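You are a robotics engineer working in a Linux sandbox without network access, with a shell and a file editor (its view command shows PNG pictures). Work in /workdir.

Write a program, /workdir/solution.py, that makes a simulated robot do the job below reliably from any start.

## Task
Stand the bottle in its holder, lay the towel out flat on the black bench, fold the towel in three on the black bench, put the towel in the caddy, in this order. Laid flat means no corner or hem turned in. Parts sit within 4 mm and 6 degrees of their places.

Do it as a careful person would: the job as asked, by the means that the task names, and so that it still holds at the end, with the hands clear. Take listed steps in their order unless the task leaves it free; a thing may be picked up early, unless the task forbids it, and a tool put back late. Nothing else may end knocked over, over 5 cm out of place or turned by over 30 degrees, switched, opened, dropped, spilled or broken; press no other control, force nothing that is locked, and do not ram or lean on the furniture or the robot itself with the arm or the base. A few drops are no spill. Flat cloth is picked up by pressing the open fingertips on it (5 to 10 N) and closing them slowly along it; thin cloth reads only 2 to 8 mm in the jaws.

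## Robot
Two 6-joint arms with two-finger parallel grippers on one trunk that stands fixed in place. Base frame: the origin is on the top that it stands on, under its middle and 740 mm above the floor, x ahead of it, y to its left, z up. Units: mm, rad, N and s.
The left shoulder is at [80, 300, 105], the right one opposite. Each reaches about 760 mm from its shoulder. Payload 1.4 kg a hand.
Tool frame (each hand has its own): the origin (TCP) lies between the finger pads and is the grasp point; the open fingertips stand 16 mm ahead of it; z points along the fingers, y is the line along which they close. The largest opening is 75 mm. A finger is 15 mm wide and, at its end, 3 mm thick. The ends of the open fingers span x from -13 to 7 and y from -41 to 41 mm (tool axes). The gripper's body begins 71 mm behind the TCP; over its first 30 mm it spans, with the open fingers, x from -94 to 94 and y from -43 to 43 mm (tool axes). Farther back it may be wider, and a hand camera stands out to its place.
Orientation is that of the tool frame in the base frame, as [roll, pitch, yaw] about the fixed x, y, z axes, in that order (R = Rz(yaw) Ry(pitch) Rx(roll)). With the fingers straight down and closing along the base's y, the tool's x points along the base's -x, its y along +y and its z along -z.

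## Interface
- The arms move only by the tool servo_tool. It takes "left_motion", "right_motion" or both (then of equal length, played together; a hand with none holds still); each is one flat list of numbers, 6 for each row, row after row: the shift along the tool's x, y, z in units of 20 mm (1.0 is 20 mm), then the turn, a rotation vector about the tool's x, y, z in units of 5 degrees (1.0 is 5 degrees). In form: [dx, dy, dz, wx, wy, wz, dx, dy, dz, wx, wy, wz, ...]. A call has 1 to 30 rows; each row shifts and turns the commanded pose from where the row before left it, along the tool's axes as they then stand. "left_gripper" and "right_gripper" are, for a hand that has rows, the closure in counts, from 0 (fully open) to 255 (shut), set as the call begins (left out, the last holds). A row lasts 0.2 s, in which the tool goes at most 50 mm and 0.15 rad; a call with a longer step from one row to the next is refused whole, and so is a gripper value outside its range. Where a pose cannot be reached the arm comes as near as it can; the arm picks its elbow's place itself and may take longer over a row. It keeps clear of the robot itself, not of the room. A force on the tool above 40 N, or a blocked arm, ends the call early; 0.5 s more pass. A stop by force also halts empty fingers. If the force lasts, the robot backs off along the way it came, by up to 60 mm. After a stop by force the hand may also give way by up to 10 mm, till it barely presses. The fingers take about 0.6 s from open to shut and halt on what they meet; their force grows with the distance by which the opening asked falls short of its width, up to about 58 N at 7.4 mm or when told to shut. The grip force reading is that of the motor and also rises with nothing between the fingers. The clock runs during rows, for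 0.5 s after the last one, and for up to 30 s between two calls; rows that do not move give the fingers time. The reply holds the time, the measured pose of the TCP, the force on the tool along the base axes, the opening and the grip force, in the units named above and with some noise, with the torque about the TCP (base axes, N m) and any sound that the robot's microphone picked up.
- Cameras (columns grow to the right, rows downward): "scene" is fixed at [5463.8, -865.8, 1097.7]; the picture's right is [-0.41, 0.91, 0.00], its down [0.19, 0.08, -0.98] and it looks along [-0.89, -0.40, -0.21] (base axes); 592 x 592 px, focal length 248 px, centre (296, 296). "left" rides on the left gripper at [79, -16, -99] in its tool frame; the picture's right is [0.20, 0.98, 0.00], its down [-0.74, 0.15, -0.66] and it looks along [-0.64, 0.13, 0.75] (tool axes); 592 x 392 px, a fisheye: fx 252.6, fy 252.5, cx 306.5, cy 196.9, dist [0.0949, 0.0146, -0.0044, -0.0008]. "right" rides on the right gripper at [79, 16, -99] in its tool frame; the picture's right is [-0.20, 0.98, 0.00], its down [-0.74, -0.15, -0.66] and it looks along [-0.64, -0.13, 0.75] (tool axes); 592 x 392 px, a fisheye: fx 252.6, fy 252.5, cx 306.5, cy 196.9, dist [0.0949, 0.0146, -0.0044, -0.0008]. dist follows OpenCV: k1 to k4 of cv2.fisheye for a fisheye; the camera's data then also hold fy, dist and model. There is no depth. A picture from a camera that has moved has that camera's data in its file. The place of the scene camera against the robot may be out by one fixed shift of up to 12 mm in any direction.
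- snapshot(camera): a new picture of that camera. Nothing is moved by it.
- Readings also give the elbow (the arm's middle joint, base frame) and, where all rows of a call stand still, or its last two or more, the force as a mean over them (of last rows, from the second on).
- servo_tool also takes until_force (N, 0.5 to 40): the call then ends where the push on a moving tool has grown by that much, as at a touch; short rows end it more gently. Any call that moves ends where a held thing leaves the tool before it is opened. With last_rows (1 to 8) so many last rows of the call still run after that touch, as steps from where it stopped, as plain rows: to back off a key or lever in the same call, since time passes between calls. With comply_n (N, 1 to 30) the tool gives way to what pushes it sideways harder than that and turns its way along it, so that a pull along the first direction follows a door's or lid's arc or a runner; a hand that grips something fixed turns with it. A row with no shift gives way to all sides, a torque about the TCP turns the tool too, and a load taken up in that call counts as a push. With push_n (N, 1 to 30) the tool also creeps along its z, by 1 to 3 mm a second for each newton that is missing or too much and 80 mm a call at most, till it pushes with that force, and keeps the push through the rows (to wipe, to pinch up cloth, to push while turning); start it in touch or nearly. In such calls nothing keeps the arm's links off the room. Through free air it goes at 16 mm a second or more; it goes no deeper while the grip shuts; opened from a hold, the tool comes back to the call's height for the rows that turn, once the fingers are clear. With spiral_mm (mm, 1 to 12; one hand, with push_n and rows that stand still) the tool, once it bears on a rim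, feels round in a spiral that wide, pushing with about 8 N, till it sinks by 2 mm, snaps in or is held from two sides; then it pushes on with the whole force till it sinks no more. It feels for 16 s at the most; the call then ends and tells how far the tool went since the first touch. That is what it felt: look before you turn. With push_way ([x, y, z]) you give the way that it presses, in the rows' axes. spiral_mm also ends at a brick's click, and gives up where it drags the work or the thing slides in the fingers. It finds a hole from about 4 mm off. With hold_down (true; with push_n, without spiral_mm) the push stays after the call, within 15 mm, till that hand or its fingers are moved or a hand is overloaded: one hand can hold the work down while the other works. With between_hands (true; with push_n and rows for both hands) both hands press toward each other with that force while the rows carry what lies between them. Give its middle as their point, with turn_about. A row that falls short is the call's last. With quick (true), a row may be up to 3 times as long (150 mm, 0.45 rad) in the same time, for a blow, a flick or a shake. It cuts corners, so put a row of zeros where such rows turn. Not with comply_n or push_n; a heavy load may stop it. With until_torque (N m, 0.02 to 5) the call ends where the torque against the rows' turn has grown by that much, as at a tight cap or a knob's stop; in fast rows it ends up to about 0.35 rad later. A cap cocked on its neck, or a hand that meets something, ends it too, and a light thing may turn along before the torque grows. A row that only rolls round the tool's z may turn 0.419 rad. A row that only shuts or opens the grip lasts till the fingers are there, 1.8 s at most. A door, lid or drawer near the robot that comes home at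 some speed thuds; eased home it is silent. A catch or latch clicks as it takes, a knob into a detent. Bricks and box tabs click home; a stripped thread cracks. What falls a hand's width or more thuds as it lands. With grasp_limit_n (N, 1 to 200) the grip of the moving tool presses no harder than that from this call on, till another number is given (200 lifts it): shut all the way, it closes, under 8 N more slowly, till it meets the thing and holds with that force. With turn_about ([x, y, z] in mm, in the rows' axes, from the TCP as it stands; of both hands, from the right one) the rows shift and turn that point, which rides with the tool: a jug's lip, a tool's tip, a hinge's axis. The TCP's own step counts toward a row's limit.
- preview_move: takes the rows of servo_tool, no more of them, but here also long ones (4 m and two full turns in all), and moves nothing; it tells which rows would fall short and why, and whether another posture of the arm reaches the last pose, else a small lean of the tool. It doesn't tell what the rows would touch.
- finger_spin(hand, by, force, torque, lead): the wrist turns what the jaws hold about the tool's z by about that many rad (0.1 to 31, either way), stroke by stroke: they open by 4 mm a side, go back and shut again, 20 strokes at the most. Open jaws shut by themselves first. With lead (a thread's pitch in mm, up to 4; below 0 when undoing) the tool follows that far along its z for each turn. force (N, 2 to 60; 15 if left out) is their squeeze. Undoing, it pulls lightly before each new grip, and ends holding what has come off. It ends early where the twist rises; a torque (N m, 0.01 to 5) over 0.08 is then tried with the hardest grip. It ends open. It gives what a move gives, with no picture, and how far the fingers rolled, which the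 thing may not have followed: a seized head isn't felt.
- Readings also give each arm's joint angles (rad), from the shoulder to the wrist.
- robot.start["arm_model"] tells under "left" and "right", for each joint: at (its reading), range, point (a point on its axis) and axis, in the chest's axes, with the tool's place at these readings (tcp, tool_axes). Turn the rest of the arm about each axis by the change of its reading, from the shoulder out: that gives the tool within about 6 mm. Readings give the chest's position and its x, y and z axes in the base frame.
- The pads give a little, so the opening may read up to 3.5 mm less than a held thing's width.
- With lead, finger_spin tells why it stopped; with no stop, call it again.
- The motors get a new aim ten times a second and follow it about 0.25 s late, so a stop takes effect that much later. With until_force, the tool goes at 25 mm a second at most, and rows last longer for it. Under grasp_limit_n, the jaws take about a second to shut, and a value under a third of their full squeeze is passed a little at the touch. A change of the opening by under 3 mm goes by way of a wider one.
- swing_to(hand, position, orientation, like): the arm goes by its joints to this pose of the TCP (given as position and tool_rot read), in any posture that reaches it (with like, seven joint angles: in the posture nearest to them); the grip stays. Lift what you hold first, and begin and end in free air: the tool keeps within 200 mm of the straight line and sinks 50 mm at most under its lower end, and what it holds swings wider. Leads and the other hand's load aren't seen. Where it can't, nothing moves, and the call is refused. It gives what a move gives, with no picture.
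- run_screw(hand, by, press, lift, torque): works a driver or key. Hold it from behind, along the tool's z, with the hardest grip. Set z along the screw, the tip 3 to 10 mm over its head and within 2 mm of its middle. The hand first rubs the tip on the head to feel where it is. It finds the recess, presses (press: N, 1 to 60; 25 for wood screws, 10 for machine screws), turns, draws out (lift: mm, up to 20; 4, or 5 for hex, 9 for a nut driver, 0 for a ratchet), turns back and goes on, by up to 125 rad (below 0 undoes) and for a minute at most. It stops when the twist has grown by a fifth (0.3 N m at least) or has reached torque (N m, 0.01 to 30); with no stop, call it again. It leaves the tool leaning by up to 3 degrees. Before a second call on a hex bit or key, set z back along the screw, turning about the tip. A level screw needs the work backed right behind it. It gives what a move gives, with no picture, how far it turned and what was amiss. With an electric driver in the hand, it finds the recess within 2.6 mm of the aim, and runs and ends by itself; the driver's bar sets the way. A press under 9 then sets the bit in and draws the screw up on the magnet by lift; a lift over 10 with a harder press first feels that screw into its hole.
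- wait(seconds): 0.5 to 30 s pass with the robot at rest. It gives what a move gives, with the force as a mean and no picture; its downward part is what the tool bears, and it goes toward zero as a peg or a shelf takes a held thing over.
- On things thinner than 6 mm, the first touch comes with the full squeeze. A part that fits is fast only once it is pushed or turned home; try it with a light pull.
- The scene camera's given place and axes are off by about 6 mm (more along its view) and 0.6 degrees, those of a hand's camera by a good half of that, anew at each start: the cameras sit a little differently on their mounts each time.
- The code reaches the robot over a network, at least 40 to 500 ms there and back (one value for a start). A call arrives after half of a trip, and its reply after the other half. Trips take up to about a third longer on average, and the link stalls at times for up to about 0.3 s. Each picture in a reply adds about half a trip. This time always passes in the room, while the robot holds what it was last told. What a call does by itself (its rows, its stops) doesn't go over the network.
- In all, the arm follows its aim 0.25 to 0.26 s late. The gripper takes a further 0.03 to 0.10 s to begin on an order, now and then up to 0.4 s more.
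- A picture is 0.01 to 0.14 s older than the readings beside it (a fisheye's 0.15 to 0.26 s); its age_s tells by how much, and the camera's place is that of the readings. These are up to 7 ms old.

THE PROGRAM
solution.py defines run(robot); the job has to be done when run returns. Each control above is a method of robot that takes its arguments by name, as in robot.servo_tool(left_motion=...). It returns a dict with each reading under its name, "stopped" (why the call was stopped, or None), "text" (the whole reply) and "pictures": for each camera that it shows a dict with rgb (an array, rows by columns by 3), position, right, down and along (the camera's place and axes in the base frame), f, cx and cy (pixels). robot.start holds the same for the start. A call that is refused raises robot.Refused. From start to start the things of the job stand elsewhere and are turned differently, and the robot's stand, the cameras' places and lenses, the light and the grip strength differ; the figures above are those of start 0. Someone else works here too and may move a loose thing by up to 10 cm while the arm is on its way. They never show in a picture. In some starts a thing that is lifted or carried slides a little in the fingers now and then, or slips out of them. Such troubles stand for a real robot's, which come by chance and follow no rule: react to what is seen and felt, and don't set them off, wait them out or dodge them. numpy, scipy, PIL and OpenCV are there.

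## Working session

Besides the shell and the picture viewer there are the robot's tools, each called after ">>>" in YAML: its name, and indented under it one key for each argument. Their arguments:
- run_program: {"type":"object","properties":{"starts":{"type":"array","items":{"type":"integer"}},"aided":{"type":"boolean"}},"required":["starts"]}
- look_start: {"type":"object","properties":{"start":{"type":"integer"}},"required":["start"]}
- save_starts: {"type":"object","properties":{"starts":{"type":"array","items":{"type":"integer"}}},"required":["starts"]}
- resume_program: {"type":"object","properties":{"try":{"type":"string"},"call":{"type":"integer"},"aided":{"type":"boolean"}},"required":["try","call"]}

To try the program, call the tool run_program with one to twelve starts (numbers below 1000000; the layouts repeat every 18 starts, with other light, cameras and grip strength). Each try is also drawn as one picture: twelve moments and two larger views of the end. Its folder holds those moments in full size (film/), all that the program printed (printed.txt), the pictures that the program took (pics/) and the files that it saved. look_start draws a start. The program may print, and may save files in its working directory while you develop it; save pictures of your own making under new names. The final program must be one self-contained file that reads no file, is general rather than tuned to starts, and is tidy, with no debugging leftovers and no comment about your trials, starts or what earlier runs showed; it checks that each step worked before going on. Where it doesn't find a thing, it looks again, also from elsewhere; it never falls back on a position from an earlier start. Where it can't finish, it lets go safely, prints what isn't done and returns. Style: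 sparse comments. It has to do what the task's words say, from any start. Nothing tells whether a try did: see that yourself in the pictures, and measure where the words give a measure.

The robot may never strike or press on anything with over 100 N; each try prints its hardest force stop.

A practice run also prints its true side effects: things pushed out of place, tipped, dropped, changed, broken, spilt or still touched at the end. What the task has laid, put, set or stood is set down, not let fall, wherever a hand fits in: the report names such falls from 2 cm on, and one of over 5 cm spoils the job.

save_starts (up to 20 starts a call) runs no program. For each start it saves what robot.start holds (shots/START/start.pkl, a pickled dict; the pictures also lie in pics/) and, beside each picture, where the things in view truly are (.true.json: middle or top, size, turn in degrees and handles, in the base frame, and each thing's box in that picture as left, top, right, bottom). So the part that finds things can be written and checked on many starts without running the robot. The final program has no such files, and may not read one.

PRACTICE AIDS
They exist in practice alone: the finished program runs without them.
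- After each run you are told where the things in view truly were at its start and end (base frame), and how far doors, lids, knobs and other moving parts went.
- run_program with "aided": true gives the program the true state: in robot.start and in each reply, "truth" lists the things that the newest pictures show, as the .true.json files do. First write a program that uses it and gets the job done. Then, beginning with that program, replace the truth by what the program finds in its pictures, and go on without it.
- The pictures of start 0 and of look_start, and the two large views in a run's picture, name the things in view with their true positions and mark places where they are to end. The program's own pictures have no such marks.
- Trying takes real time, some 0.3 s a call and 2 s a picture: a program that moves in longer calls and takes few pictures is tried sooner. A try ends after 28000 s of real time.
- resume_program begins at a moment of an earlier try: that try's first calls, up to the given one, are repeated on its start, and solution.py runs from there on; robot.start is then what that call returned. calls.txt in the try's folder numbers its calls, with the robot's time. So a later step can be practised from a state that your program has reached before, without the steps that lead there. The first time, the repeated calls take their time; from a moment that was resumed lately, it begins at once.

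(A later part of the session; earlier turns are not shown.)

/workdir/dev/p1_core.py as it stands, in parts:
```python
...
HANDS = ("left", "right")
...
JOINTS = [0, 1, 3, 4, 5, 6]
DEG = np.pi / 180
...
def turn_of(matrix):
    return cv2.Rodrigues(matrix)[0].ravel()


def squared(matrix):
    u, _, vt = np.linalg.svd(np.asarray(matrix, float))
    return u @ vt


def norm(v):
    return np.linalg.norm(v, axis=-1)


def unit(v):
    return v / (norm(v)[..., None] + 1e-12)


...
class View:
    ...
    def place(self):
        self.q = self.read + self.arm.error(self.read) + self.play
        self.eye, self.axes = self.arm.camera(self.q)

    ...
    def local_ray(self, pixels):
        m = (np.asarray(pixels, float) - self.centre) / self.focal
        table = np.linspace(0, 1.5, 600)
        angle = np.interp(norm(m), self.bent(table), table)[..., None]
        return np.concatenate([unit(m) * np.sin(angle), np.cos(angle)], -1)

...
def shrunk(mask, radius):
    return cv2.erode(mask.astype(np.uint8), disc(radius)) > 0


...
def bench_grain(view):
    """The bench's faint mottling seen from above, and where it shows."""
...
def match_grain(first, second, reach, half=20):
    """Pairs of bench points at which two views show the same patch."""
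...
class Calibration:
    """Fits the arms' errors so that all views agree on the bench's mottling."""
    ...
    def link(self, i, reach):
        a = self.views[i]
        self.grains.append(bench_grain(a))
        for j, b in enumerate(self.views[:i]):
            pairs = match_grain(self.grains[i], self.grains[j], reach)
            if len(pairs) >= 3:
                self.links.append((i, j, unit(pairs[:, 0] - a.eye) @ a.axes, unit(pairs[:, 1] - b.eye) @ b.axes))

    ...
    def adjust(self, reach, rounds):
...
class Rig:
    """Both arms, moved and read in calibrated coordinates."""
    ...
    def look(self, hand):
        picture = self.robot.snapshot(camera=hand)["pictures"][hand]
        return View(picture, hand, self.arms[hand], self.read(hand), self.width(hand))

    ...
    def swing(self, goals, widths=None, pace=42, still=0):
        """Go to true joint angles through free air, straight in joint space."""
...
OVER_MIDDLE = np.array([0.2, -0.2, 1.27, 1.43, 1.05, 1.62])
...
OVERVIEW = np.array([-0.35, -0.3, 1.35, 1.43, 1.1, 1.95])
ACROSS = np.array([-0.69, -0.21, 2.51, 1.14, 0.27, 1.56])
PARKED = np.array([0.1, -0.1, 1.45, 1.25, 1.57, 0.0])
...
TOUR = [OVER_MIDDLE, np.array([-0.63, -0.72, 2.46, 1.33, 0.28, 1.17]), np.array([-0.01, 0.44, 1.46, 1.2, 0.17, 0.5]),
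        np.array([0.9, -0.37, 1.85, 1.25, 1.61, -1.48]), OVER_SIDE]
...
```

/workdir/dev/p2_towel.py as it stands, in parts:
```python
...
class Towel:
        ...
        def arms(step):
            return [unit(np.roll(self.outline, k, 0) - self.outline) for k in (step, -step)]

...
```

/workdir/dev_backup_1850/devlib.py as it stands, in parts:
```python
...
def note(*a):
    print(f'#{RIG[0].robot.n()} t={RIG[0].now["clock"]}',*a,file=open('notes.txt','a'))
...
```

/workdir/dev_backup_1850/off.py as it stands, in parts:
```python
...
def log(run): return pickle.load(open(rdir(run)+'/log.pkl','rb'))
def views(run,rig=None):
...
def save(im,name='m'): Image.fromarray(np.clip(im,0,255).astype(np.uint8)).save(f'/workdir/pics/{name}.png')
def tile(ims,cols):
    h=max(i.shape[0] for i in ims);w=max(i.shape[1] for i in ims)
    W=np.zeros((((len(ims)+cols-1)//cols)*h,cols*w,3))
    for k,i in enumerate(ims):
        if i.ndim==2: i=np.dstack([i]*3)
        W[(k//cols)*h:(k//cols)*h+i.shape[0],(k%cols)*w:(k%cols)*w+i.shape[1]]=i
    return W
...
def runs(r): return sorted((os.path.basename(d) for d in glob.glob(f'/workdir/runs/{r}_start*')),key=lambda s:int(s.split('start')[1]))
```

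View /workdir/pics/m.png

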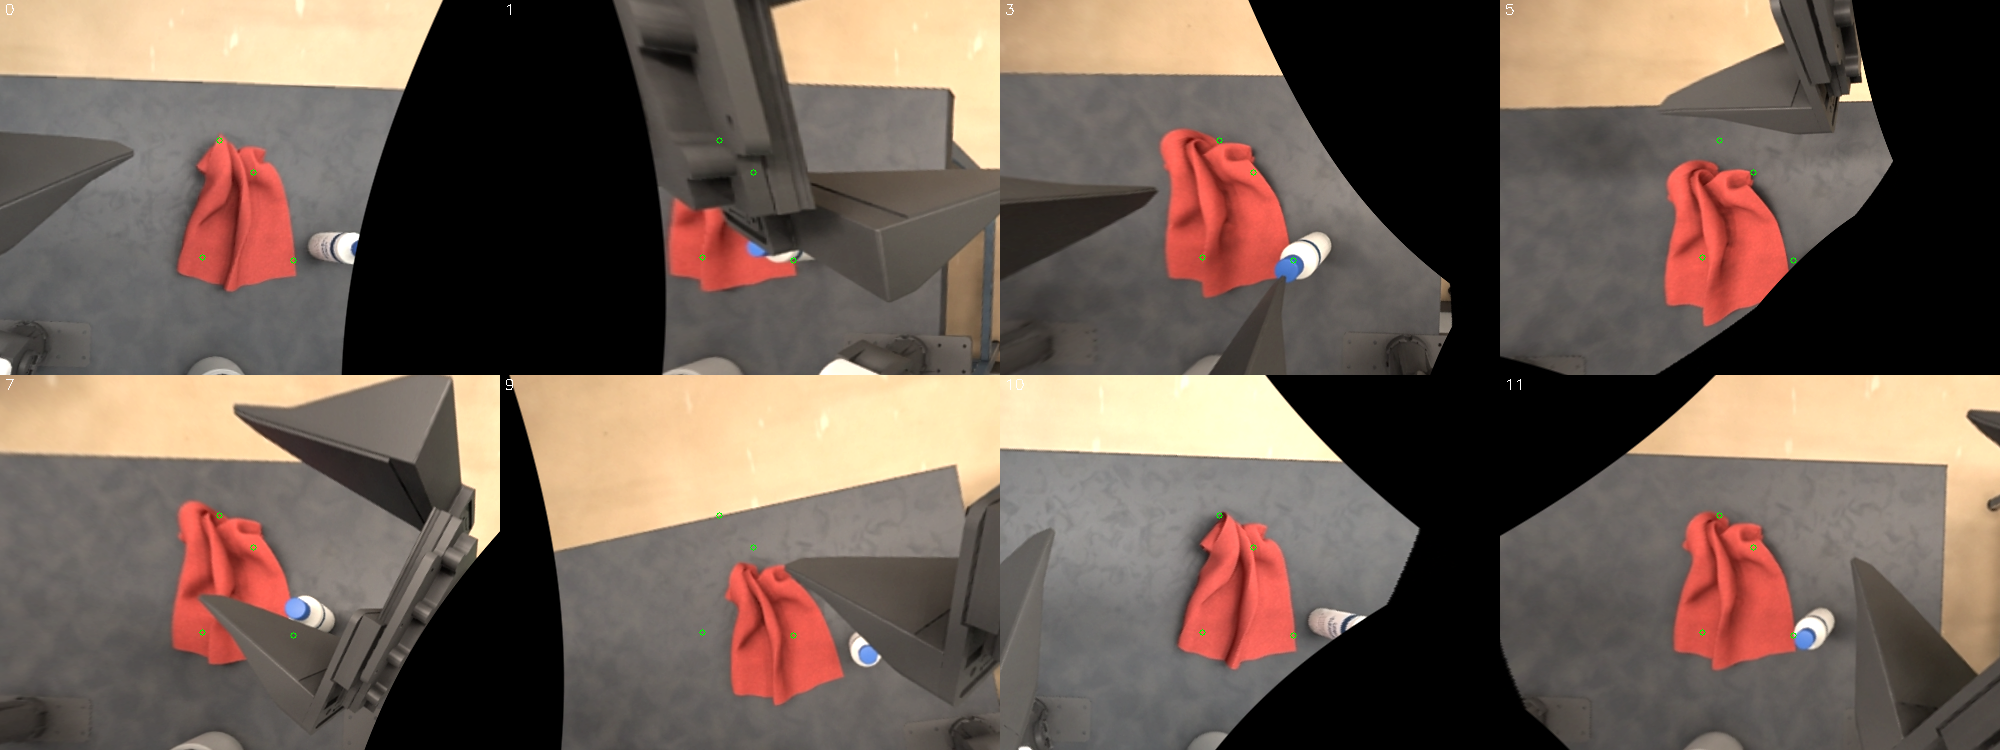

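```bash
cd /workdir/dev; cat > q.py <<'E'
from off import *
for run in runs('078'):
    L=log(run)[:26]; out=[]
    for k,(n,kw,r) in enumerate(L):
        if n=='snapshot' and kw['camera']=='left':
            r=L[k-1][2]; out.append([(np.array(r[h+'_joint angles'])[JOINTS]-r['_sent'][h])[3:]/DEG for h in HANDS])
    out=np.array(out)
    for i,h in enumerate(HANDS): print(run,h[0],*out[:,i])
E
python3 q.py
cat > q2.py <<'E'
from off import *
from scipy.optimize import least_squares
run=sys.argv[1]
L=log(run)
class R: start=L[0][2]
rig=Rig(R); A=views(run,rig); V=A[:12]
c=Calibration(V)
ref=[g for k,g in enumerate(c.grains) if k not in (5,9)]
W=sum(m for _,m in ref); M=(sum(g*m for g,m in ref)/(W+1e-6)).astype(np.float32),(W>0).astype(np.float32)
def fit(v):
    best=None
    for d4,d6 in ((0,0),(-9,13),(-9,0),(0,13),(-5,6),(5,-6)):
        v.play=np.array([0,0,0,d4,0,d6])*DEG; v.place(); P=match_grain(bench_grain(v),M,30)
        if best is None or len(P)>len(best[0])+3: best=P,v.play.copy(),unit(P[:,0]-v.eye)@v.axes
    P,play,rays=best
    if len(P)<6: return len(P),None,None
    def res(x):
        v.play=x; v.place(); return np.r_[(unit(P[:,1]-v.eye)@v.axes-rays).ravel()*250, x/DEG/np.array([.5,.5,.5,5,5,5])]
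    r=least_squares(res,play,loss='cauchy',f_scale=5); r=least_squares(res,r.x,loss='cauchy',f_scale=1)
    return len(P),(norm(res(r.x)[:-6].reshape(-1,3))<1.5).sum(),r.x/DEG
for v in [v for v in A if v.hand=='right'][:45]:
    prev=[r for n,k,r in L[:v.i] if 'left_position' in r][-1]
    print(v.i,v.read/DEG,'lag',(v.read-prev['_sent']['right'])[3:]/DEG,*fit(v),flush=True)
E
python3 q2.py 078_start105
```

```text
078_start100 l [-0.6  0.5 -0.1] [-0.8  0.6  0.9] [ 0.6  0.5 -0.3] [-0.2 -0.2  0.2] [-0.9 -0.6  0.1] [ 0.2  0.2 -0.9]
078_start100 r [-0.5 -0.2  0.3] [ 0.4  0.3 -0.4] [-0.9  0.7  0.6] [-0.3 -0.5 -0.1] [-0.2 -0.7 -0.5] [ 0.1 -0.1 -0.3]
078_start101 l [ 0.1  0.2 -0.3] [ 1.2  0.5 -2.1] [ 0.5  0.6 -0.3] [ 0.4 -0.6  0.1] [-0.7 -0.3  0.2] [ 0.1  0.1 -0.1]
078_start101 r [ 0.1 -0.3  0.4] [ 0.4  0.5 -0.1] [ 0.1  0.6 -0.3] [-0.6 -0.3  0.6] [-0.1 -0.5 -0.4] [ 0.1 -0.1 -0.3]
078_start104 l [ 0.   0.3 -0.3] [-0.1  0.5  0.5] [-0.2  0.5  0.6] [-0.1 -0.7  0. ] [-0.4 -0.3 -0.3] [ 0.   0.2 -0.4]
078_start104 r [-0.1 -0.6  0.3] [ 0.2  0.2 -0.4] [ 0.4  0.7 -0.2] [ 0.  -0.5 -0.2] [-0.1 -0.7 -0.6] [-0.1 -0.1 -0.2]
078_start105 l [0.  0.5 0. ] [ 0.6  0.9 -0.1] [ 0.4  0.6 -0.2] [-0.  -0.2  0.4] [-0.8 -0.6 -0.1] [ 0.4  0.3 -0.6]
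078_start105 r [-0.1 -0.6  0.4] [-0.   0.6  0. ] [-1.1  0.6  0.2] [ 2.  -0.5 -2.2] [-1.7 -0.6  1.4] [ 0.3  0.  -0.3]
078_start106 l [-0.3  0.7 -0.1] [ 0.2  0.6 -0.7] [-0.6  0.6  0.3] [ 0.1 -0.2  0.3] [-0.9 -0.3  0.2] [ 0.2  0.7 -0.3]
078_start106 r [ 0.  -0.1  0.3] [ 0.3  0.2 -0.5] [ 2.4  0.5 -2.1] [-0.5 -0.5  0.1] [-0.5 -0.5 -0.4] [ 0.2 -0.1 -0.5]
078_start110 l [ 0.1  0.3 -0.7] [ 1.6  0.6 -1.3] [-1.   0.7  0.7] [-0.3 -0.3  0.5] [-1.  -0.7 -0.4] [ 0.   0.2 -0.5]
078_start110 r [-0.1 -0.2  0.2] [ 0.1  0.3 -0.2] [ 0.4  0.7 -0.3] [ 0.6 -0.6 -1.3] [-1.1 -0.2  0.2] [-0.1  0.  -0.5]
078_start112 l [-0.6  0.3 -0.5] [-0.3  0.6  0.7] [ 0.6  0.7 -0.5] [-0.2 -0.6  0.2] [-1.  -0.4  0.3] [-0.1  0.4 -0.8]
078_start112 r [ 0.2 -0.6  0.3] [ 0.4  0.2 -0.5] [ 1.4  0.7 -1.5] [-0.7 -0.6  0.6] [-0.1 -0.6 -0.3] [ 0.1 -0.1 -0.5]
078_start113 l [-0.1  0.3 -0.5] [ 1.1  0.6 -1.3] [0.2 0.6 0.1] [-0.  -0.3  0.2] [-0.5 -0.5 -0.2] [-0.1  0.6 -0.3]
078_start113 r [-0.3 -0.4  0.2] [ 0.2 -0.1 -0.4] [ 0.2  0.7 -0.5] [ 0.9 -0.3 -1.5] [-0.3 -0.7 -0.1] [ 0.1 -0.1 -0.5]
078_start114 l [-0.5  0.5 -0.4] [-0.8  0.6  0.7] [ 0.4  0.7 -0.2] [-0.7 -0.3  0.5] [0.7 0.  0.8] [-0.3  0.4 -0.3]
078_start114 r [-0.2 -0.3  0.2] [ 0.5  0.2 -0.3] [ 1.2  0.7 -1. ] [-1.3 -0.2  1.4] [-0.5 -0.7 -0.5] [-0.3  0.2 -0.2]
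078_start115 l [ 0.4  0.3 -0.6] [-0.6  0.6  0.7] [-1.   0.5  1. ] [-0.1 -0.2  0.5] [0.  0.  0.4] [ 0.1  0.1 -0.3]
078_start115 r [-0.3 -0.5  0.3] [ 0.3  0.2 -0.2] [ 0.8  0.6 -1.3] [-0.5 -0.5  0.3] [-0.2 -0.3 -0.2] [ 0.1 -0.3 -0.9]
078_start116 l [-0.3  0.2 -0.4] [-1.   0.3  2.1] [-0.7  0.6  0.7] [-0.3 -0.3  0.2] [-0.2 -0.2  0.3] [-0.4  0.2 -0.8]
078_start116 r [-0.1  0.   0.5] [0.7 0.5 0.3] [-0.3  0.6 -0.9] [ 1.2 -0.5 -1.8] [-0.5 -0.6 -0.3] [ 0.3 -0.1 -0.4]
078_start117 l [ 0.   0.1 -0.5] [ 0.9  0.6 -1.1] [ 0.1  0.7 -0.5] [ 0.2 -0.3  0.5] [-0.6 -0.7 -0.2] [-0.1  0.2 -0.6]
078_start117 r [-0.2 -0.4  0.2] [0.2 0.5 0.2] [ 1.8  0.7 -1.7] [-0.5 -0.2  0.9] [-0.2 -0.6 -0.3] [ 0.  -0.1 -0.5]
6 [ -25.5   -8.3   64.5   81.7  112.3 -111.3] lag [-0.1 -0.6  0.4] 20 20 [ 0.1  0.   0.3 -0.  -0.1  0.1]
9 [ 51.3 -21.1 104.2  71.5  92.8 -84.8] lag [-0.   0.6  0. ] 61 55 [-5.5 -0.   1.8 -1.1 -3.7 -3.3]
12 [-0.4 23.8 82.8 67.6 10.3 28.9] lag [-1.1  0.6  0.2] 21 21 [-3.   2.4 -4.7  1.   0.2 -0.3]
15 [-35.9 -41.  139.   78.2  15.6  64.8] lag [ 2.  -0.5 -2.2] 51 51 [ 0.1  0.3 -0.2  1.2 -0.6 -2.4]
18 [ 11.  -12.2  72.1  80.1  59.6  94.2] lag [-1.7 -0.6  1.4] 98 98 [-3.4  1.  -0.2 -9.5 -1.  12.7]
22 [-19.8 -17.1  75.8  82.1  63.  111.4] lag [ 0.3  0.  -0.3] 79 79 [-0.5  0.3  0.1  0.   0.4 -0.3]
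52 [-21.5 -16.6  75.   74.8  63.1 111.7] lag [ 0.3  0.8 -0.5] 93 90 [-0.8  0.7  0.1  0.1  0.4 -0.8]
57 [ 53.4 -22.  132.2  40.   71.5 -37.8] lag [ 0.3 -0.2  0.4] 18 14 [-5.3  1.3  0.9 -1.2 -3.1 -2.3]
71 [-20.9 -17.4  76.6  74.   62.6 111.7] lag [-0.5  0.3 -0.5] 63 61 [-0.3  0.3  0.1  0.1  0.6 -0.7]
76 [ 29.3  42.9  52.5  70.7  82.1 -62.7] lag [-0.3 -0.3  0.3] 0 None None
90 [-21.2 -17.4  76.3  74.5  62.1 111.6] lag [-0.  -0.2 -0.6] 56 55 [-0.3  0.3 -0.   0.2  0.5 -0.7]
99 [-21.2 -17.4  76.2  74.5  62.1 111.6] lag [-0.  -0.2 -0.6] 58 57 [-0.3  0.4  0.   0.1  0.7 -0.6]
112 [-21.1 -17.2  75.7  74.6  62.3 111.9] lag [ 0.1 -0.  -0.4] 60 58 [-0.4  0.3 -0.   0.2  0.6 -0.6]
121 [-21.  -17.1  75.1  74.7  62.6 111.6] lag [ 0.2  0.3 -0.6] 59 57 [-0.5  0.3 -0.   0.2  0.4 -0.8]
132 [-21.2 -17.   75.   75.3  62.1 111.7] lag [ 0.8 -0.2 -0.5] 59 58 [-0.3  0.3 -0.   0.3  0.5 -0.7]
141 [-20.9 -17.3  75.4  74.4  62.6 111.9] lag [-0.1  0.3 -0.4] 58 56 [-0.4  0.4 -0.   0.2  0.5 -0.7]
146 [ 26.9  26.4  78.4  60.   83.2 -52.4] lag [-0.  -0.3  0.2] 0 None None
161 [-21.2 -17.1  76.2  74.4  62.2 111.4] lag [-0.1 -0.1 -0.9] 54 53 [-0.2  0.2  0.   0.1  0.6 -0.6]
172 [-21.3 -17.2  75.6  74.8  62.2 111.5] lag [ 0.3 -0.1 -0.8] 54 52 [-0.3  0.3  0.1  0.2  0.6 -0.5]
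185 [-21.  -16.8  75.7  74.7  62.8 111.6] lag [ 0.2  0.5 -0.6] 55 52 [-0.2  0.2  0.1  0.2  0.7 -0.5]
194 [-21.1 -16.9  75.6  74.7  62.8 111.6] lag [ 0.2  0.5 -0.6] 56 53 [-0.2  0.2  0.1  0.2  0.7 -0.5]
206 [-21.4 -17.   76.   74.7  62.1 111.2] lag [ 0.2 -0.2 -1. ] 56 55 [-0.2  0.1  0.1  0.1  0.6 -0.6]
215 [-21.2 -17.1  75.9  74.6  62.2 111.6] lag [ 0.1 -0.1 -0.6] 56 55 [-0.3  0.2 -0.1  0.2  0.7 -0.6]
224 [-21.3 -17.2  75.8  74.7  62.2 111.6] lag [ 0.2 -0.1 -0.6] 56 54 [-0.3  0.3 -0.   0.1  0.7 -0.6]
236 [-21.1 -17.1  75.   74.9  62.4 111.6] lag [ 0.4  0.1 -0.6] 57 54 [-0.3  0.3 -0.   0.2  0.7 -0.6]
245 [-21.1 -17.3  75.5  74.9  62.4 111.9] lag [ 0.4  0.1 -0.4] 57 55 [-0.3  0.2  0.   0.2  0.7 -0.6]
258 [-21.5 -16.8  75.5  75.   62.3 111.1] lag [ 0.5 -0.  -1.2] 57 55 [-0.2  0.2 -0.   0.1  0.6 -0.5]
269 [-21.6 -17.2  75.3  75.2  61.9 111.3] lag [ 0.7 -0.4 -0.9] 57 55 [-0.3  0.3  0.1  0.2  0.7 -0.7]
282 [-21.1 -17.5  76.4  74.3  62.2 111.7] lag [-0.2 -0.1 -0.5] 59 58 [-0.3  0.3 -0.   0.2  0.6 -0.6]
291 [-21.6 -17.2  75.6  74.9  62.  111.5] lag [ 0.4 -0.3 -0.8] 57 55 [-0.3  0.2  0.   0.2  0.5 -0.7]
300 [-21.6 -17.4  76.   75.   62.2 111.3] lag [ 0.5 -0.1 -0.9] 56 55 [-0.3  0.2  0.1  0.1  0.7 -0.7]
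312 [-21.4 -17.4  76.6  74.2  61.9 111.7] lag [-0.3 -0.4 -0.5] 61 60 [-0.3  0.3 -0.1  0.2  0.6 -0.7]
324 [-21.4 -17.7  76.3  74.5  62.1 111.5] lag [-0.  -0.2 -0.8] 59 57 [-0.2  0.4 -0.   0.1  0.5 -0.6]
337 [-21.8 -17.5  76.5  74.3  62.4 111.8] lag [-0.2  0.1 -0.5] 58 57 [-0.6  0.2 -0.1  0.3  0.6 -0.7]
346 [-21.7 -17.6  76.5  74.3  62.4 111.8] lag [-0.2  0.1 -0.5] 60 58 [-0.5  0.3 -0.1  0.2  0.6 -0.6]
358 [-21.2 -17.9  76.2  74.6  62.2 111.6] lag [ 0.1 -0.1 -0.6] 61 60 [-0.3  0.3 -0.   0.2  0.6 -0.7]
367 [-20.9 -17.7  76.6  74.6  62.8 111.8] lag [ 0.1  0.5 -0.5] 60 58 [-0.3  0.3  0.   0.1  0.6 -0.6]
379 [-21.5 -17.7  76.7  74.6  62.  111.3] lag [ 0.1 -0.3 -0.9] 61 60 [-0.2  0.2  0.   0.1  0.6 -0.6]
388 [-21.5 -17.6  76.5  75.   62.1 111.2] lag [ 0.5 -0.2 -1. ] 63 61 [-0.2  0.3  0.   0.2  0.7 -0.6]
397 [-21.5 -17.6  76.4  75.   62.1 111.2] lag [ 0.5 -0.2 -1. ] 63 60 [-0.2  0.2  0.   0.1  0.7 -0.5]
402 [ 54.7 -11.6 123.4  52.4  83.6 -36.8] lag [-0.2 -0.6  0.6] 19 18 [-4.9  0.5  0.9 -1.1 -2.  -2.6]
408 [ 43.7  -0.3 119.4  49.1  76.8 -47.9] lag [-1.2  0.2  0.5] 21 21 [-4.7  1.6 -0.5 -0.7 -1.2 -2.7]
411 [ 23.   37.7  82.2  74.5  59.5 -69.8] lag [-5.1  0.2  0.2] 0 None None
414 [ 23.   38.3  81.7  74.4  59.5 -69.8] lag [-4.8  0.1  0.4] 0 None None
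421 [-21.5 -17.7  76.1  75.1  61.8 111.7] lag [ 0.6 -0.5 -0.5] 68 66 [-0.5  0.3 -0.1  0.2  0.5 -0.7]
```

```bash
cd /workdir/dev; cat > q2.py <<'E'
from off import *
from scipy.optimize import least_squares
run=sys.argv[1]
L=log(run)
class R: start=L[0][2]
rig=Rig(R); A=views(run,rig); V=A[:12]
c=Calibration(V)
def show(tag):
    print(tag,'agreed',c.agreed,'links',len(c.links),'pairs',sum(len(l[2]) for l in c.links))
    for h in HANDS:
        e=rig.arms[h].errors; print('  ',h,e[:6]/DEG,e[6:9],e[9:12]/DEG,e[12:15],e[15:]/DEG)
    for k,v in enumerate(V): print('    ',k,v.play/DEG, sum(len(l[2]) for l in c.links if k in l[:2]))
for k,p in {3:[-5.5,0,1.8,-1.1,-3.7,-3.3],5:[-3,2.4,-4.7,1,.2,-.3],9:[-3.4,1,-.2,-9.5,-1,12.7]}.items():
    V[k].play=np.array(p)*DEG; V[k].place(); c.values[36+6*k:42+6*k]=V[k].play
c.PLAY=3*DEG
for reach in (12,12,4):
    c.grains,c.links=[],[]
    for i in range(12): c.link(i,reach)
    c.agreed=c.adjust(reach,12)
show('free')
for v in V: print(v.hand,v.read/DEG,(v.q-v.read)/DEG)
c.PLAY=0.15*DEG; c.SPREAD=c.SPREAD*3
c.agreed=c.adjust(200,24); show('rigid')
E
python3 q2.py 078_start105
```

```text
free agreed 1291 links 59 pairs 1315
   left [ 0.8 -0.5  0.1  0.  -0.1 -1.7] [ 1.6 -0.3  2.8] [ 0.  -0.1  0.1] [-0.9 -0.3 -0.6] [-0.1 -0.2 -0.1]
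   right [-0.6 -0.2  0.9  2.4 -1.1  1.2] [1.3 0.6 0. ] [-0.2  0.1  0.1] [ 0.9  0.3 -0.1] [ 0.2  0.2 -0.1]
     0 [ 0.8 -0.4  0.9  0.2  0.4 -1.3] 332
     1 [ 1.4 -1.1  3.3  3.9 -0.1 -1.2] 54
     2 [ 1.5 -0.3 -0.5  0.   0.1  0.1] 258
     3 [-2.6 -0.   0.4  4.6 -2.6 -4.1] 190
     4 [ 1.4 -0.9 -0.5 -0.4  1.1  0.9] 85
     5 [-0.7  1.2 -2.9  0.9 -0.1  2. ] 134
     6 [ 0.7 -0.4  0.3  0.3  0.4 -1.8] 258
     7 [ 2.9 -1.3  0.6  2.3 -0.6  0.6] 239
     8 [-1.5  0.4 -0.6 -0.1 -2.  -3. ] 86
     9 [-2.9  0.8  0.6 -6.  -1.1 10.7] 372
     10 [ 0.1 -0.3  0.9  0.2 -0.3 -1.7] 297
     11 [-0.4 -0.2  1.7  3.8  0.2 -3.1] 325
left [ 11.5 -11.3  71.3  81.8  60.7  92.8] [ 1.6 -0.7  2.4  0.4  0.4 -3. ]
right [ -25.5   -8.3   64.5   81.7  112.3 -111.3] [ 0.8 -1.   5.6  6.5 -1.1 -0. ]
left [-35.8 -41.3 138.7  76.8  16.9  66.9] [ 2.3 -0.8  1.2  0.1  0.  -1.6]
right [ 51.3 -21.1 104.2  71.5  92.8 -84.8] [-3.2 -0.   3.   7.2 -3.6 -2.9]
left [-0.8 23.8 82.5 69.1 10.3 28.4] [ 2.2 -0.7  1.2 -0.4  1.  -0.7]
right [-0.4 23.8 82.8 67.6 10.3 28.9] [-1.2  1.6 -0.4  3.3 -1.2  3.3]
left [ 51.5 -21.3 104.1  71.5  92.  -84.4] [ 1.5 -0.7  2.2  0.5  0.4 -3.4]
right [-35.9 -41.  139.   78.2  15.6  64.8] [ 2.3 -1.5  3.1  4.7 -1.7  1.8]
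left [ -26.    -9.5   65.3   81.   112.3 -111.8] [-0.7  0.1  1.   0.1 -2.1 -4.7]
right [ 11.  -12.2  72.1  80.1  59.6  94.2] [-3.5  0.8  3.  -3.4 -2.2 11.9]
left [-20.5 -16.9  75.2  82.2  63.3 111.1] [ 0.9 -0.7  2.4  0.4 -0.3 -3.4]
right [-19.8 -17.1  75.8  82.1  63.  111.4] [-1.  -0.2  4.1  6.3 -0.9 -1.9]
rigid agreed 665 links 59 pairs 1315
   left [ 2.   0.3 -1.2  1.4  0.5 -2.9] [3.4 0.5 8.2] [-0.1 -0.3  0.2] [-0.2  0.5  0.5] [-0.4 -0.9 -0.2]
   right [ 1.7  0.8 -0.5  7.8  1.4 -0.5] [-4.6 -1.1  2.7] [-1.5  0.3 -0. ] [ 0.2 -0.5  5.7] [ 1.9 -0.4  0.2]
     0 [-0.   0.1  0.1 -0.  -0.   0.1] 332
     1 [ 0. -0. -0. -0. -0.  0.] 54
     2 [ 0.2 -0.   0.   0.  -0.  -0. ] 258
     3 [-0.1 -0.  -0.   0.1 -0.   0.1] 190
     4 [-0.1 -0.  -0.1 -0.1  0.1 -0.1] 85
     5 [-0. -0. -0. -0.  0. -0.] 134
     6 [-0.  -0.   0.   0.1 -0.   0. ] 258
     7 [ 0.4 -0.2 -0.2 -0.2 -0.3 -0.3] 239
     8 [ 0.  0.  0.  0. -0. -0.] 86
     9 [ 0. -0. -0. -0. -0. -0.] 372
     10 [-0.1 -0.  -0.  -0.   0.   0. ] 297
     11 [-0.3  0.3  0.2  0.1  0.4  0.1] 325
```

```bash
cd /workdir/dev; cat t8.py mk.sh; cat > t16.py <<'E'
def go(rig):
    rig.swing({hand: PARKED for hand in HANDS})
    P=OVER_MIDDLE-np.array([0,0,0,0.15,0,0])
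    def visit(tag,*before):
        for b in before: rig.swing({"right":b},still=1)
        rig.swing({"right":P},still=2); v=rig.look("right"); note(tag,v.read/DEG)
    for j in (0,2,3,4,5):
        for s in (1,-1):
            d=np.zeros(6); d[j]=s*0.2; visit(f'j{j+1} {s}',P+d)
    visit('sing',TOUR[1])
    rig.robot.wait(seconds=3); rig.look("right")
    visit('sing2',TOUR[2],TOUR[1])
    visit('parked',PARKED)
E
sh mk.sh t16.py
```

```text
def go(rig):
    done=0
    if rig.stage is None:
        rig.site=Site(rig); mark(rig,'surveyed')
    site=rig.site
    if rig.stage in ('look','caddy','bay'):
        site.towel=Towel(site.views); done=1
        if rig.stage!='look' or folded(site.towel,2): done=3
        elif folded(site.towel,1): fold(rig,site,2); done=3
    do_job(rig,site,done)
    note("ACT DONE")
cd /workdir/dev; cat p[1-9]_*.py devlib.py "$@" > ../solution.py; python3 -m py_compile ../solution.py; date
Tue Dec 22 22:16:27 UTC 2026
```

>>> run_program:
  starts: [105]
  aided: true

```text
start 105: the program ran to its end; ended at 54 s after 45 calls; force stops 0; side effects: none; picture: runs/079_start105/film.png
truly, at the start (base frame, mm): lens cleaner bottle middle [230.0, -159.0, 53.0], turned -171.0 degrees; towel middle [292.0, -13.0, 14.0], its own corners [[322.0, -58.0, 8.0], [373.0, -3.0, 1.0], [187.0, 24.0, 1.0], [182.0, -121.0, 1.0]], 37% lying open; black bench top [125.0, 300.0, 0.0], turned 90.0 degrees; caddy top [265.0, 600.0, 4.0], turned 90.0 degrees; caddy middle [265.0, 630.0, 21.0], turned 90.0 degrees
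truly, at the end (base frame, mm): lens cleaner bottle middle [230.0, -159.0, 53.0], turned -171.0 degrees; towel middle [292.0, -13.0, 14.0], its own corners [[322.0, -58.0, 8.0], [373.0, -3.0, 1.0], [187.0, 24.0, 1.0], [182.0, -121.0, 1.0]], 37% lying open; black bench top [125.0, 300.0, 0.0], turned 90.0 degrees; caddy top [265.0, 600.0, 4.0], turned 90.0 degrees
```

```bash
cd /workdir/dev; cat > q2.py <<'E'
from off import *
from scipy.optimize import least_squares
run=sys.argv[1]
L=log(run)
class R: start=L[0][2]
rig=Rig(R); V=views(run,rig)
rig.arms['right'].errors[3]=7*DEG
for v in V: v.place()
M=bench_grain(V[0])
def fit(v):
    best=None
    for d4,d6 in ((0,0),(-9,13),(9,-13)):
        v.play=np.array([0,0,0,d4,0,d6])*DEG; v.place(); P=match_grain(bench_grain(v),M,36)
        if best is None or len(P)>len(best[0])+3: best=P,v.play.copy(),unit(P[:,0]-v.eye)@v.axes
    P,play,rays=best
    if len(P)<6: return len(P),None,None
    def res(x):
        v.play=x; v.place(); return np.r_[(unit(P[:,1]-v.eye)@v.axes-rays).ravel()*250, x/DEG/5]
    r=least_squares(res,play,loss='cauchy',f_scale=5); r=least_squares(res,r.x,loss='cauchy',f_scale=1)
    return len(P),(norm(res(r.x)[:-6].reshape(-1,3))<1.5).sum(),r.x/DEG
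for v in V: print(v.i,v.read/DEG,*fit(v),flush=True)
save(tile([v.raw[::2,::2] for v in V],5))
E
python3 q2.py 079_start105; cat ../runs/079_start105/notes.txt
```

```text
6 [ 11.7 -11.8  71.6  73.3  59.8  92.2] 86 86 [ 0.  0. -0. -0.  0.  0.]
9 [ 11.4 -11.9  72.3  72.2  60.7  93.9] 80 80 [-0.5  0.1 -0.1  0.2 -0.  -0.2]
12 [ 11.5 -11.4  70.8  73.3  60.5  92.9] 79 79 [-0.5 -0.3  0.3  0.  -0.2 -0.2]
15 [ 11.5 -11.9  70.7  72.9  60.   93.2] 80 80 [ 0.1  0.1 -0.3  0.2  0.4  0.1]
18 [ 11.4 -11.8  71.1  73.8  60.3  92.6] 81 81 [-0.3 -0.3  0.4 -0.1 -0.1 -0.1]
21 [ 11.5 -11.9  71.6  72.5  60.2  93.1] 81 81 [-0.2 -0.2  0.2 -0.   0.1 -0. ]
24 [ 11.3 -11.7  71.1  73.2  60.4  92.8] 79 79 [-0.4 -0.2  0.2 -0.  -0.  -0.1]
27 [ 11.5 -11.7  71.4  73.6  59.9  92.8] 82 82 [-0.4 -0.4  0.4 -0.2  0.1 -0.1]
30 [ 11.3 -11.9  71.5  73.1  60.   92.9] 82 82 [-0.1 -0.1  0.   0.1  0.1  0.1]
33 [ 11.3 -11.6  71.1  73.3  60.1  92.4] 80 80 [-0.3 -0.3  0.2  0.1 -0.  -0.2]
36 [ 11.4 -11.7  71.2  72.2  59.6  94. ] 55 55 [ 0.8  0.1 -0.1 -5.2  1.   5.5]
38 [ 11.3 -11.7  71.2  72.7  59.6  93.1] 81 81 [ 0.2 -0.  -0.1  0.   0.4  0.2]
42 [ 11.6 -12.1  72.2  71.3  59.8  94.1] 73 73 [ 1.5 -0.3  0.1 -1.1  1.1  6.1]
45 [ 10.8 -10.6  70.6  73.7  60.3  92.1] 75 75 [-0.9 -0.2  0.4  0.  -0.2 -0.5]
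#6 t=7.7 j1 1 [ 11.7 -11.8  71.6  73.3  59.8  92.2]
#9 t=10.2 j1 -1 [ 11.4 -11.9  72.3  72.2  60.7  93.9]
#12 t=12.8 j3 1 [ 11.5 -11.4  70.8  73.3  60.5  92.9]
#15 t=15.4 j3 -1 [ 11.5 -11.9  70.7  72.9  60.   93.2]
#18 t=18.0 j4 1 [ 11.4 -11.8  71.1  73.8  60.3  92.6]
#21 t=20.6 j4 -1 [ 11.5 -11.9  71.6  72.5  60.2  93.1]
#24 t=23.2 j5 1 [ 11.3 -11.7  71.1  73.2  60.4  92.8]
#27 t=25.8 j5 -1 [ 11.5 -11.7  71.4  73.6  59.9  92.8]
#30 t=28.4 j6 1 [ 11.3 -11.9  71.5  73.1  60.   92.9]
#33 t=31.0 j6 -1 [ 11.3 -11.6  71.1  73.3  60.1  92.4]
#36 t=36.1 sing [ 11.4 -11.7  71.2  72.2  59.6  94. ]
#42 t=47.2 sing2 [ 11.6 -12.1  72.2  71.3  59.8  94.1]
#45 t=54.2 parked [ 10.8 -10.6  70.6  73.7  60.3  92.1]
#45 t=54.2 MARK end
#45 t=54.2 real time in calls 128
```

View /workdir/pics/m.png

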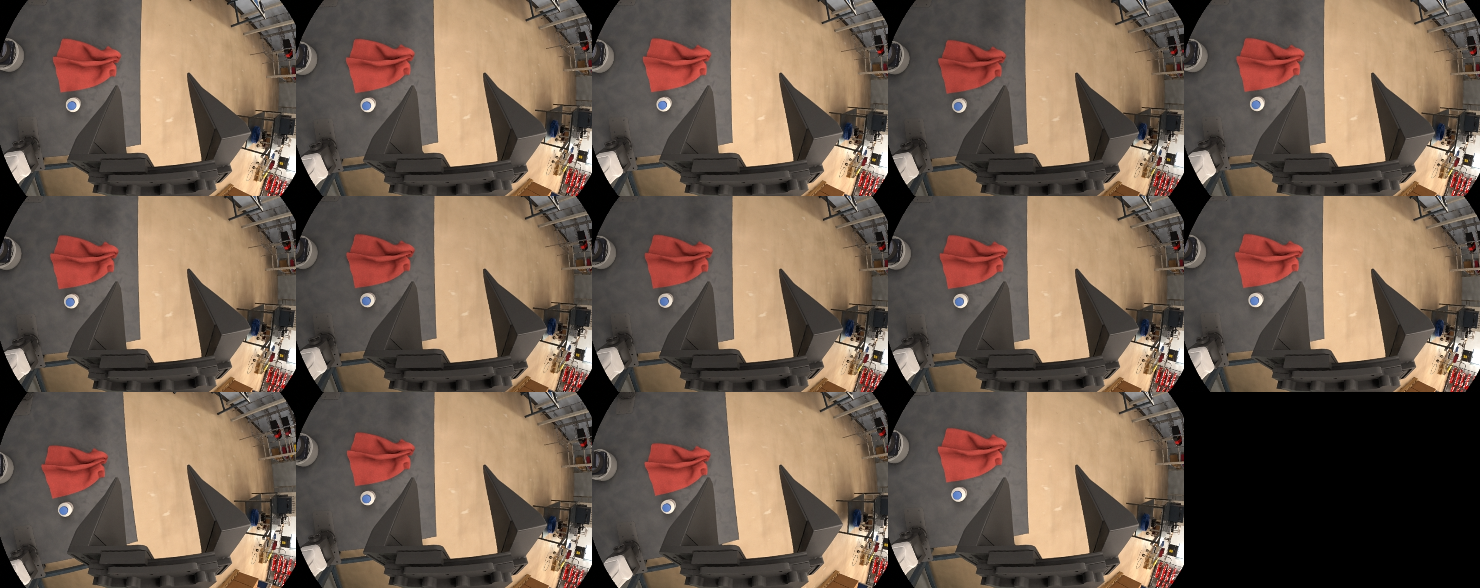

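```bash
cd /workdir/dev; cat > t16.py <<'E'
def go(rig):
    rig.swing({hand: PARKED for hand in HANDS})
    for k,P in enumerate(TOUR[::-1]+[OVERVIEW,ACROSS]):
        rig.swing({"right":P},still=2)
        for w in (0,0.5,0.5,1,2) if k else ():
            if w: rig.now=rig.robot.wait(seconds=w)
            v=rig.look("right"); note(k,w,v.read/DEG)
E
sh mk.sh t16.py
```

```text
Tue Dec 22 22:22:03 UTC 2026
```

>>> run_program:
  starts: [105,114]
  aided: true

```text
start 105: the program ran to its end; ended at 42 s after 35 calls; force stops 0; side effects: none; picture: runs/080_start105/film.png
truly, at the start (base frame, mm): lens cleaner bottle middle [230.0, -159.0, 53.0], turned -171.0 degrees; towel middle [292.0, -13.0, 14.0], its own corners [[322.0, -58.0, 8.0], [373.0, -3.0, 1.0], [187.0, 24.0, 1.0], [182.0, -121.0, 1.0]], 37% lying open; black bench top [125.0, 300.0, 0.0], turned 90.0 degrees; caddy top [265.0, 600.0, 4.0], turned 90.0 degrees; caddy middle [265.0, 630.0, 21.0], turned 90.0 degrees
truly, at the end (base frame, mm): lens cleaner bottle middle [230.0, -159.0, 53.0], turned -171.0 degrees; towel middle [292.0, -13.0, 14.0], its own corners [[322.0, -58.0, 8.0], [373.0, -3.0, 1.0], [187.0, 24.0, 1.0], [182.0, -121.0, 1.0]], 37% lying open; black bench top [125.0, 300.0, 0.0], turned 90.0 degrees; caddy top [265.0, 600.0, 4.0], turned 90.0 degrees
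TROUBLE a move was stopped (stopped in row 10 (right hand): the arm was blocked; the commanded pose is now the measured one)

start 114: the program ran to its end; ended at 100 s after 64 calls; force stops 0; side effects: none; picture: runs/080_start114/film.png
truly, at the start (base frame, mm): towel middle [366.0, -135.0, 15.0], its own corners [[430.0, -158.0, 12.0], [433.0, -81.0, 1.0], [221.0, -106.0, 1.0], [310.0, -275.0, 2.0]], 33% lying open; black bench top [175.0, 150.0, 0.0], turned 90.0 degrees; caddy top [315.0, 450.0, 4.0], turned 90.0 degrees; caddy middle [315.0, 480.0, 21.0], turned 90.0 degrees
truly, at the end (base frame, mm): lens cleaner bottle middle [55.0, -95.0, 53.0], turned -58.0 degrees; towel middle [366.0, -135.0, 15.0], its own corners [[430.0, -158.0, 12.0], [433.0, -81.0, 1.0], [221.0, -106.0, 1.0], [310.0, -275.0, 2.0]], 33% lying open; black bench top [175.0, 150.0, 0.0], turned 90.0 degrees; caddy top [315.0, 450.0, 4.0], turned 90.0 degrees; caddy middle [315.0, 480.0, 21.0], turned 90.0 degrees
```

```bash
cd /workdir/dev; cat > q2.py <<'E'
from off import *
for run in runs(sys.argv[1]):
  L=log(run)
  class R: start=L[0][2]
  rig=Rig(R); V=views(run,rig)
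  sift=cv2.SIFT_create()
  def feats(v): return sift.detectAndCompute(cv2.cvtColor(v.raw,cv2.COLOR_RGB2GRAY),shrunk(v.free,6).astype(np.uint8))
  for k in range(0,len(V),5):
    ref=V[k+4]; kr,dr=feats(ref)
    for v in V[k:k+4]:
        kv,dv=feats(v); m=[a for a,b in cv2.BFMatcher().knnMatch(dv,dr,k=2) if a.distance<0.7*b.distance]
        a=v.local_ray([kv[x.queryIdx].pt for x in m]); b=ref.local_ray([kr[x.trainIdx].pt for x in m]); w=np.ones(len(a))
        for _ in range(10):
            Rr=squared((b*w[:,None]).T@a); e=norm(a@Rr.T-b); w=1/(1+(e/0.005)**2)
        print(run,k//5+1,v.i,[r for n,_,r in L[:v.i] if 'clock' in r][-1]['clock'],'seen',np.round(turn_of(Rr)/DEG,2).tolist(),'read',np.round(turn_of(ref.axes.T@v.axes)/DEG,2).tolist(),len(m),v.read/DEG)
E
python3 q2.py 080
```

```text
080_start105 1 6 10.2 seen [0.02, -0.06, 0.01] read [-0.03, -0.09, -0.07] 90 [ 51.5 -21.4 103.9  71.7  92.9 -84.5]
080_start105 1 8 11.3 seen [0.02, -0.06, 0.01] read [-0.03, -0.09, -0.07] 104 [ 51.5 -21.4 103.9  71.7  92.9 -84.5]
080_start105 1 10 12.5 seen [0.01, -0.05, 0.01] read [0.0, 0.0, 0.0] 108 [ 51.5 -21.4 104.   71.7  92.9 -84.5]
080_start105 1 12 14.1 seen [0.01, -0.02, 0.0] read [0.0, 0.0, 0.0] 112 [ 51.5 -21.4 104.   71.7  92.9 -84.5]
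080_start105 2 16 22.8 seen [0.03, -0.04, -0.01] read [0.0, 0.08, -0.09] 166 [-0.5 23.8 82.6 69.2 10.4 27.4]
080_start105 2 18 23.9 seen [0.03, -0.04, -0.02] read [0.0, 0.08, -0.09] 182 [-0.5 23.8 82.6 69.2 10.4 27.4]
080_start105 2 20 25.0 seen [0.02, -0.03, -0.01] read [0.0, 0.0, 0.0] 169 [-0.5 23.8 82.6 69.2 10.4 27.5]
080_start105 2 22 26.6 seen [0.01, -0.01, -0.01] read [0.0, 0.0, 0.0] 184 [-0.5 23.8 82.6 69.2 10.4 27.5]
080_start105 3 26 31.9 seen [-0.78, -3.3, -5.16] read [-0.0, 0.24, -0.48] 113 [-35.3 -41.7 138.4  75.   15.7  69.2]
080_start105 3 28 33.0 seen [-1.29, -5.88, -1.72] read [-0.0, 0.25, -0.48] 92 [-35.3 -42.1 138.8  75.   15.7  69.2]
080_start105 3 30 34.1 seen [-1.15, -4.5, -0.54] read [-0.01, 0.34, -0.54] 100 [-35.3 -42.2 138.8  75.   15.7  69.2]
080_start105 3 32 35.7 seen [-0.52, -2.73, 1.36] read [-0.12, 0.05, -0.27] 107 [-35.3 -42.2 138.8  75.1  15.8  69.5]
080_start114 1 6 12.3 seen [-0.02, -0.07, 0.01] read [0.01, -0.16, 0.01] 83 [ 51.5 -21.  104.1  71.8  92.6 -84.9]
080_start114 1 8 14.6 seen [-0.02, -0.06, 0.01] read [0.0, 0.0, 0.0] 82 [ 51.6 -21.  104.2  71.8  92.6 -84.9]
080_start114 1 10 16.8 seen [-0.01, -0.05, 0.01] read [0.0, 0.0, 0.0] 85 [ 51.6 -21.  104.2  71.8  92.6 -84.9]
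080_start114 1 12 19.4 seen [-0.01, -0.02, 0.0] read [0.0, 0.0, 0.0] 87 [ 51.6 -21.  104.2  71.8  92.6 -84.9]
080_start114 2 16 30.2 seen [-0.04, -0.04, 0.01] read [0.03, 0.03, -0.06] 160 [-0.3 24.3 82.7 68.3 10.1 28.3]
080_start114 2 18 32.3 seen [-0.03, -0.01, -0.0] read [0.03, 0.03, -0.06] 155 [-0.3 24.3 82.7 68.3 10.1 28.3]
080_start114 2 20 34.4 seen [0.01, -0.04, -0.0] read [0.1, -0.12, 0.02] 149 [-0.3 24.5 82.4 68.9 10.1 27.9]
080_start114 2 22 37.2 seen [0.01, -0.03, -0.01] read [0.0, 0.0, 0.0] 142 [-0.4 24.5 82.3 68.9 10.1 27.9]
080_start114 3 26 44.6 seen [0.05, 0.02, -0.05] read [0.01, -0.05, 0.02] 143 [-35.9 -40.7 139.   75.7  15.7  67. ]
080_start114 3 28 46.7 seen [0.04, 0.02, -0.05] read [0.02, -0.03, -0.05] 153 [-35.9 -40.7 139.1  75.7  15.7  66.8]
080_start114 3 30 48.9 seen [0.03, 0.0, -0.03] read [0.02, -0.03, -0.05] 152 [-35.9 -40.7 139.1  75.7  15.7  66.8]
080_start114 3 32 51.7 seen [0.02, 0.01, -0.03] read [0.0, 0.0, 0.0] 167 [-36.  -40.7 139.1  75.7  15.7  66.8]
080_start114 4 36 59.1 seen [-0.06, -0.1, -0.01] read [-0.07, 0.02, 0.01] 200 [ 11.3 -12.5  72.7  82.3  59.8  92.5]
080_start114 4 38 61.3 seen [-0.05, -0.07, -0.02] read [-0.07, -0.06, 0.09] 187 [ 11.3 -12.5  72.7  82.3  59.8  92.6]
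080_start114 4 40 63.5 seen [-0.04, -0.06, -0.01] read [-0.09, -0.17, 0.07] 209 [ 11.3 -12.4  72.7  82.3  59.8  92.6]
080_start114 4 42 66.2 seen [-0.01, -0.03, 0.0] read [-0.01, -0.05, -0.01] 220 [ 11.4 -12.4  72.6  82.3  59.8  92.6]
080_start114 5 46 73.5 seen [0.04, 0.0, -0.05] read [-0.04, -0.1, -0.07] 100 [-19.4 -17.2  75.7  81.3  63.4 112. ]
080_start114 5 48 75.7 seen [0.02, 0.0, -0.04] read [0.02, -0.0, -0.05] 106 [-19.4 -17.3  75.7  81.3  63.4 112. ]
080_start114 5 50 77.8 seen [0.02, 0.0, -0.03] read [0.02, -0.0, -0.05] 109 [-19.4 -17.3  75.7  81.3  63.4 112. ]
080_start114 5 52 80.5 seen [0.01, -0.0, -0.02] read [0.02, -0.0, -0.05] 107 [-19.4 -17.3  75.7  81.3  63.4 112. ]
080_start114 6 56 88.1 seen [-0.0, 0.02, -0.05] read [0.01, 0.02, 0.03] 65 [-39.1 -13.3 142.6  64.   15.9  91.5]
080_start114 6 58 90.2 seen [0.01, 0.03, -0.05] read [0.0, 0.0, 0.0] 70 [-39.1 -13.3 142.7  64.   15.9  91.4]
080_start114 6 60 92.4 seen [0.01, 0.01, -0.05] read [0.0, 0.0, 0.0] 74 [-39.1 -13.3 142.7  64.   15.9  91.4]
080_start114 6 62 95.1 seen [-0.0, 0.01, -0.03] read [0.0, 0.0, 0.0] 84 [-39.1 -13.3 142.7  64.   15.9  91.4]
```

```bash
cd /workdir/dev; cat > t16.py <<'E'
def go(rig):
    rig.swing({hand: PARKED for hand in HANDS})
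    T=TOUR[1]
    var=lambda P,**k: np.array([k.get(f'j{i+1}',P[i]/DEG)*DEG for i in range(6)])
    for k,P in enumerate([var(T,j5=45),var(T,j5=30),var(T,j5=22),var(T,j4=55),var(T,j3=115),ACROSS,var(ACROSS,j5=25),T]):
      try:
        rig.swing({"right":PARKED})
        rig.swing({"right":P},still=2)
        for w in (0,1,1.5):
            if w: rig.now=rig.robot.wait(seconds=w)
            v=rig.look("right"); note(k,w,v.read/DEG,rig.now['right_ft_force'],rig.now['right_torque'])
      except Trouble as t: note(t)
E
sh mk.sh t16.py; sed -i 's/range(0,len(V),5)/range(0,len(V),3)/; s/V\[k+4\]/V[k+2]/; s/V\[k:k+4\]/V[k:k+2]/; s/k\/\/5+1/k\/\/3/' q2.py
```

```text
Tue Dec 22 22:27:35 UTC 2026
```

>>> run_program:
  starts: [105]
  aided: true

```text
start 105: the program ran to its end; ended at 102 s after 58 calls; force stops 0; side effects: none; picture: runs/081_start105/film.png
truly, at the start (base frame, mm): lens cleaner bottle middle [230.0, -159.0, 53.0], turned -171.0 degrees; towel middle [292.0, -13.0, 14.0], its own corners [[322.0, -58.0, 8.0], [373.0, -3.0, 1.0], [187.0, 24.0, 1.0], [182.0, -121.0, 1.0]], 37% lying open; black bench top [125.0, 300.0, 0.0], turned 90.0 degrees; caddy top [265.0, 600.0, 4.0], turned 90.0 degrees; caddy middle [265.0, 630.0, 21.0], turned 90.0 degrees
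truly, at the end (base frame, mm): lens cleaner bottle middle [230.0, -159.0, 53.0], turned -171.0 degrees; towel middle [292.0, -13.0, 14.0], its own corners [[322.0, -58.0, 8.0], [373.0, -3.0, 1.0], [187.0, 24.0, 1.0], [182.0, -121.0, 1.0]], 37% lying open; black bench top [125.0, 300.0, 0.0], turned 90.0 degrees; caddy top [265.0, 600.0, 4.0], turned 90.0 degrees
```

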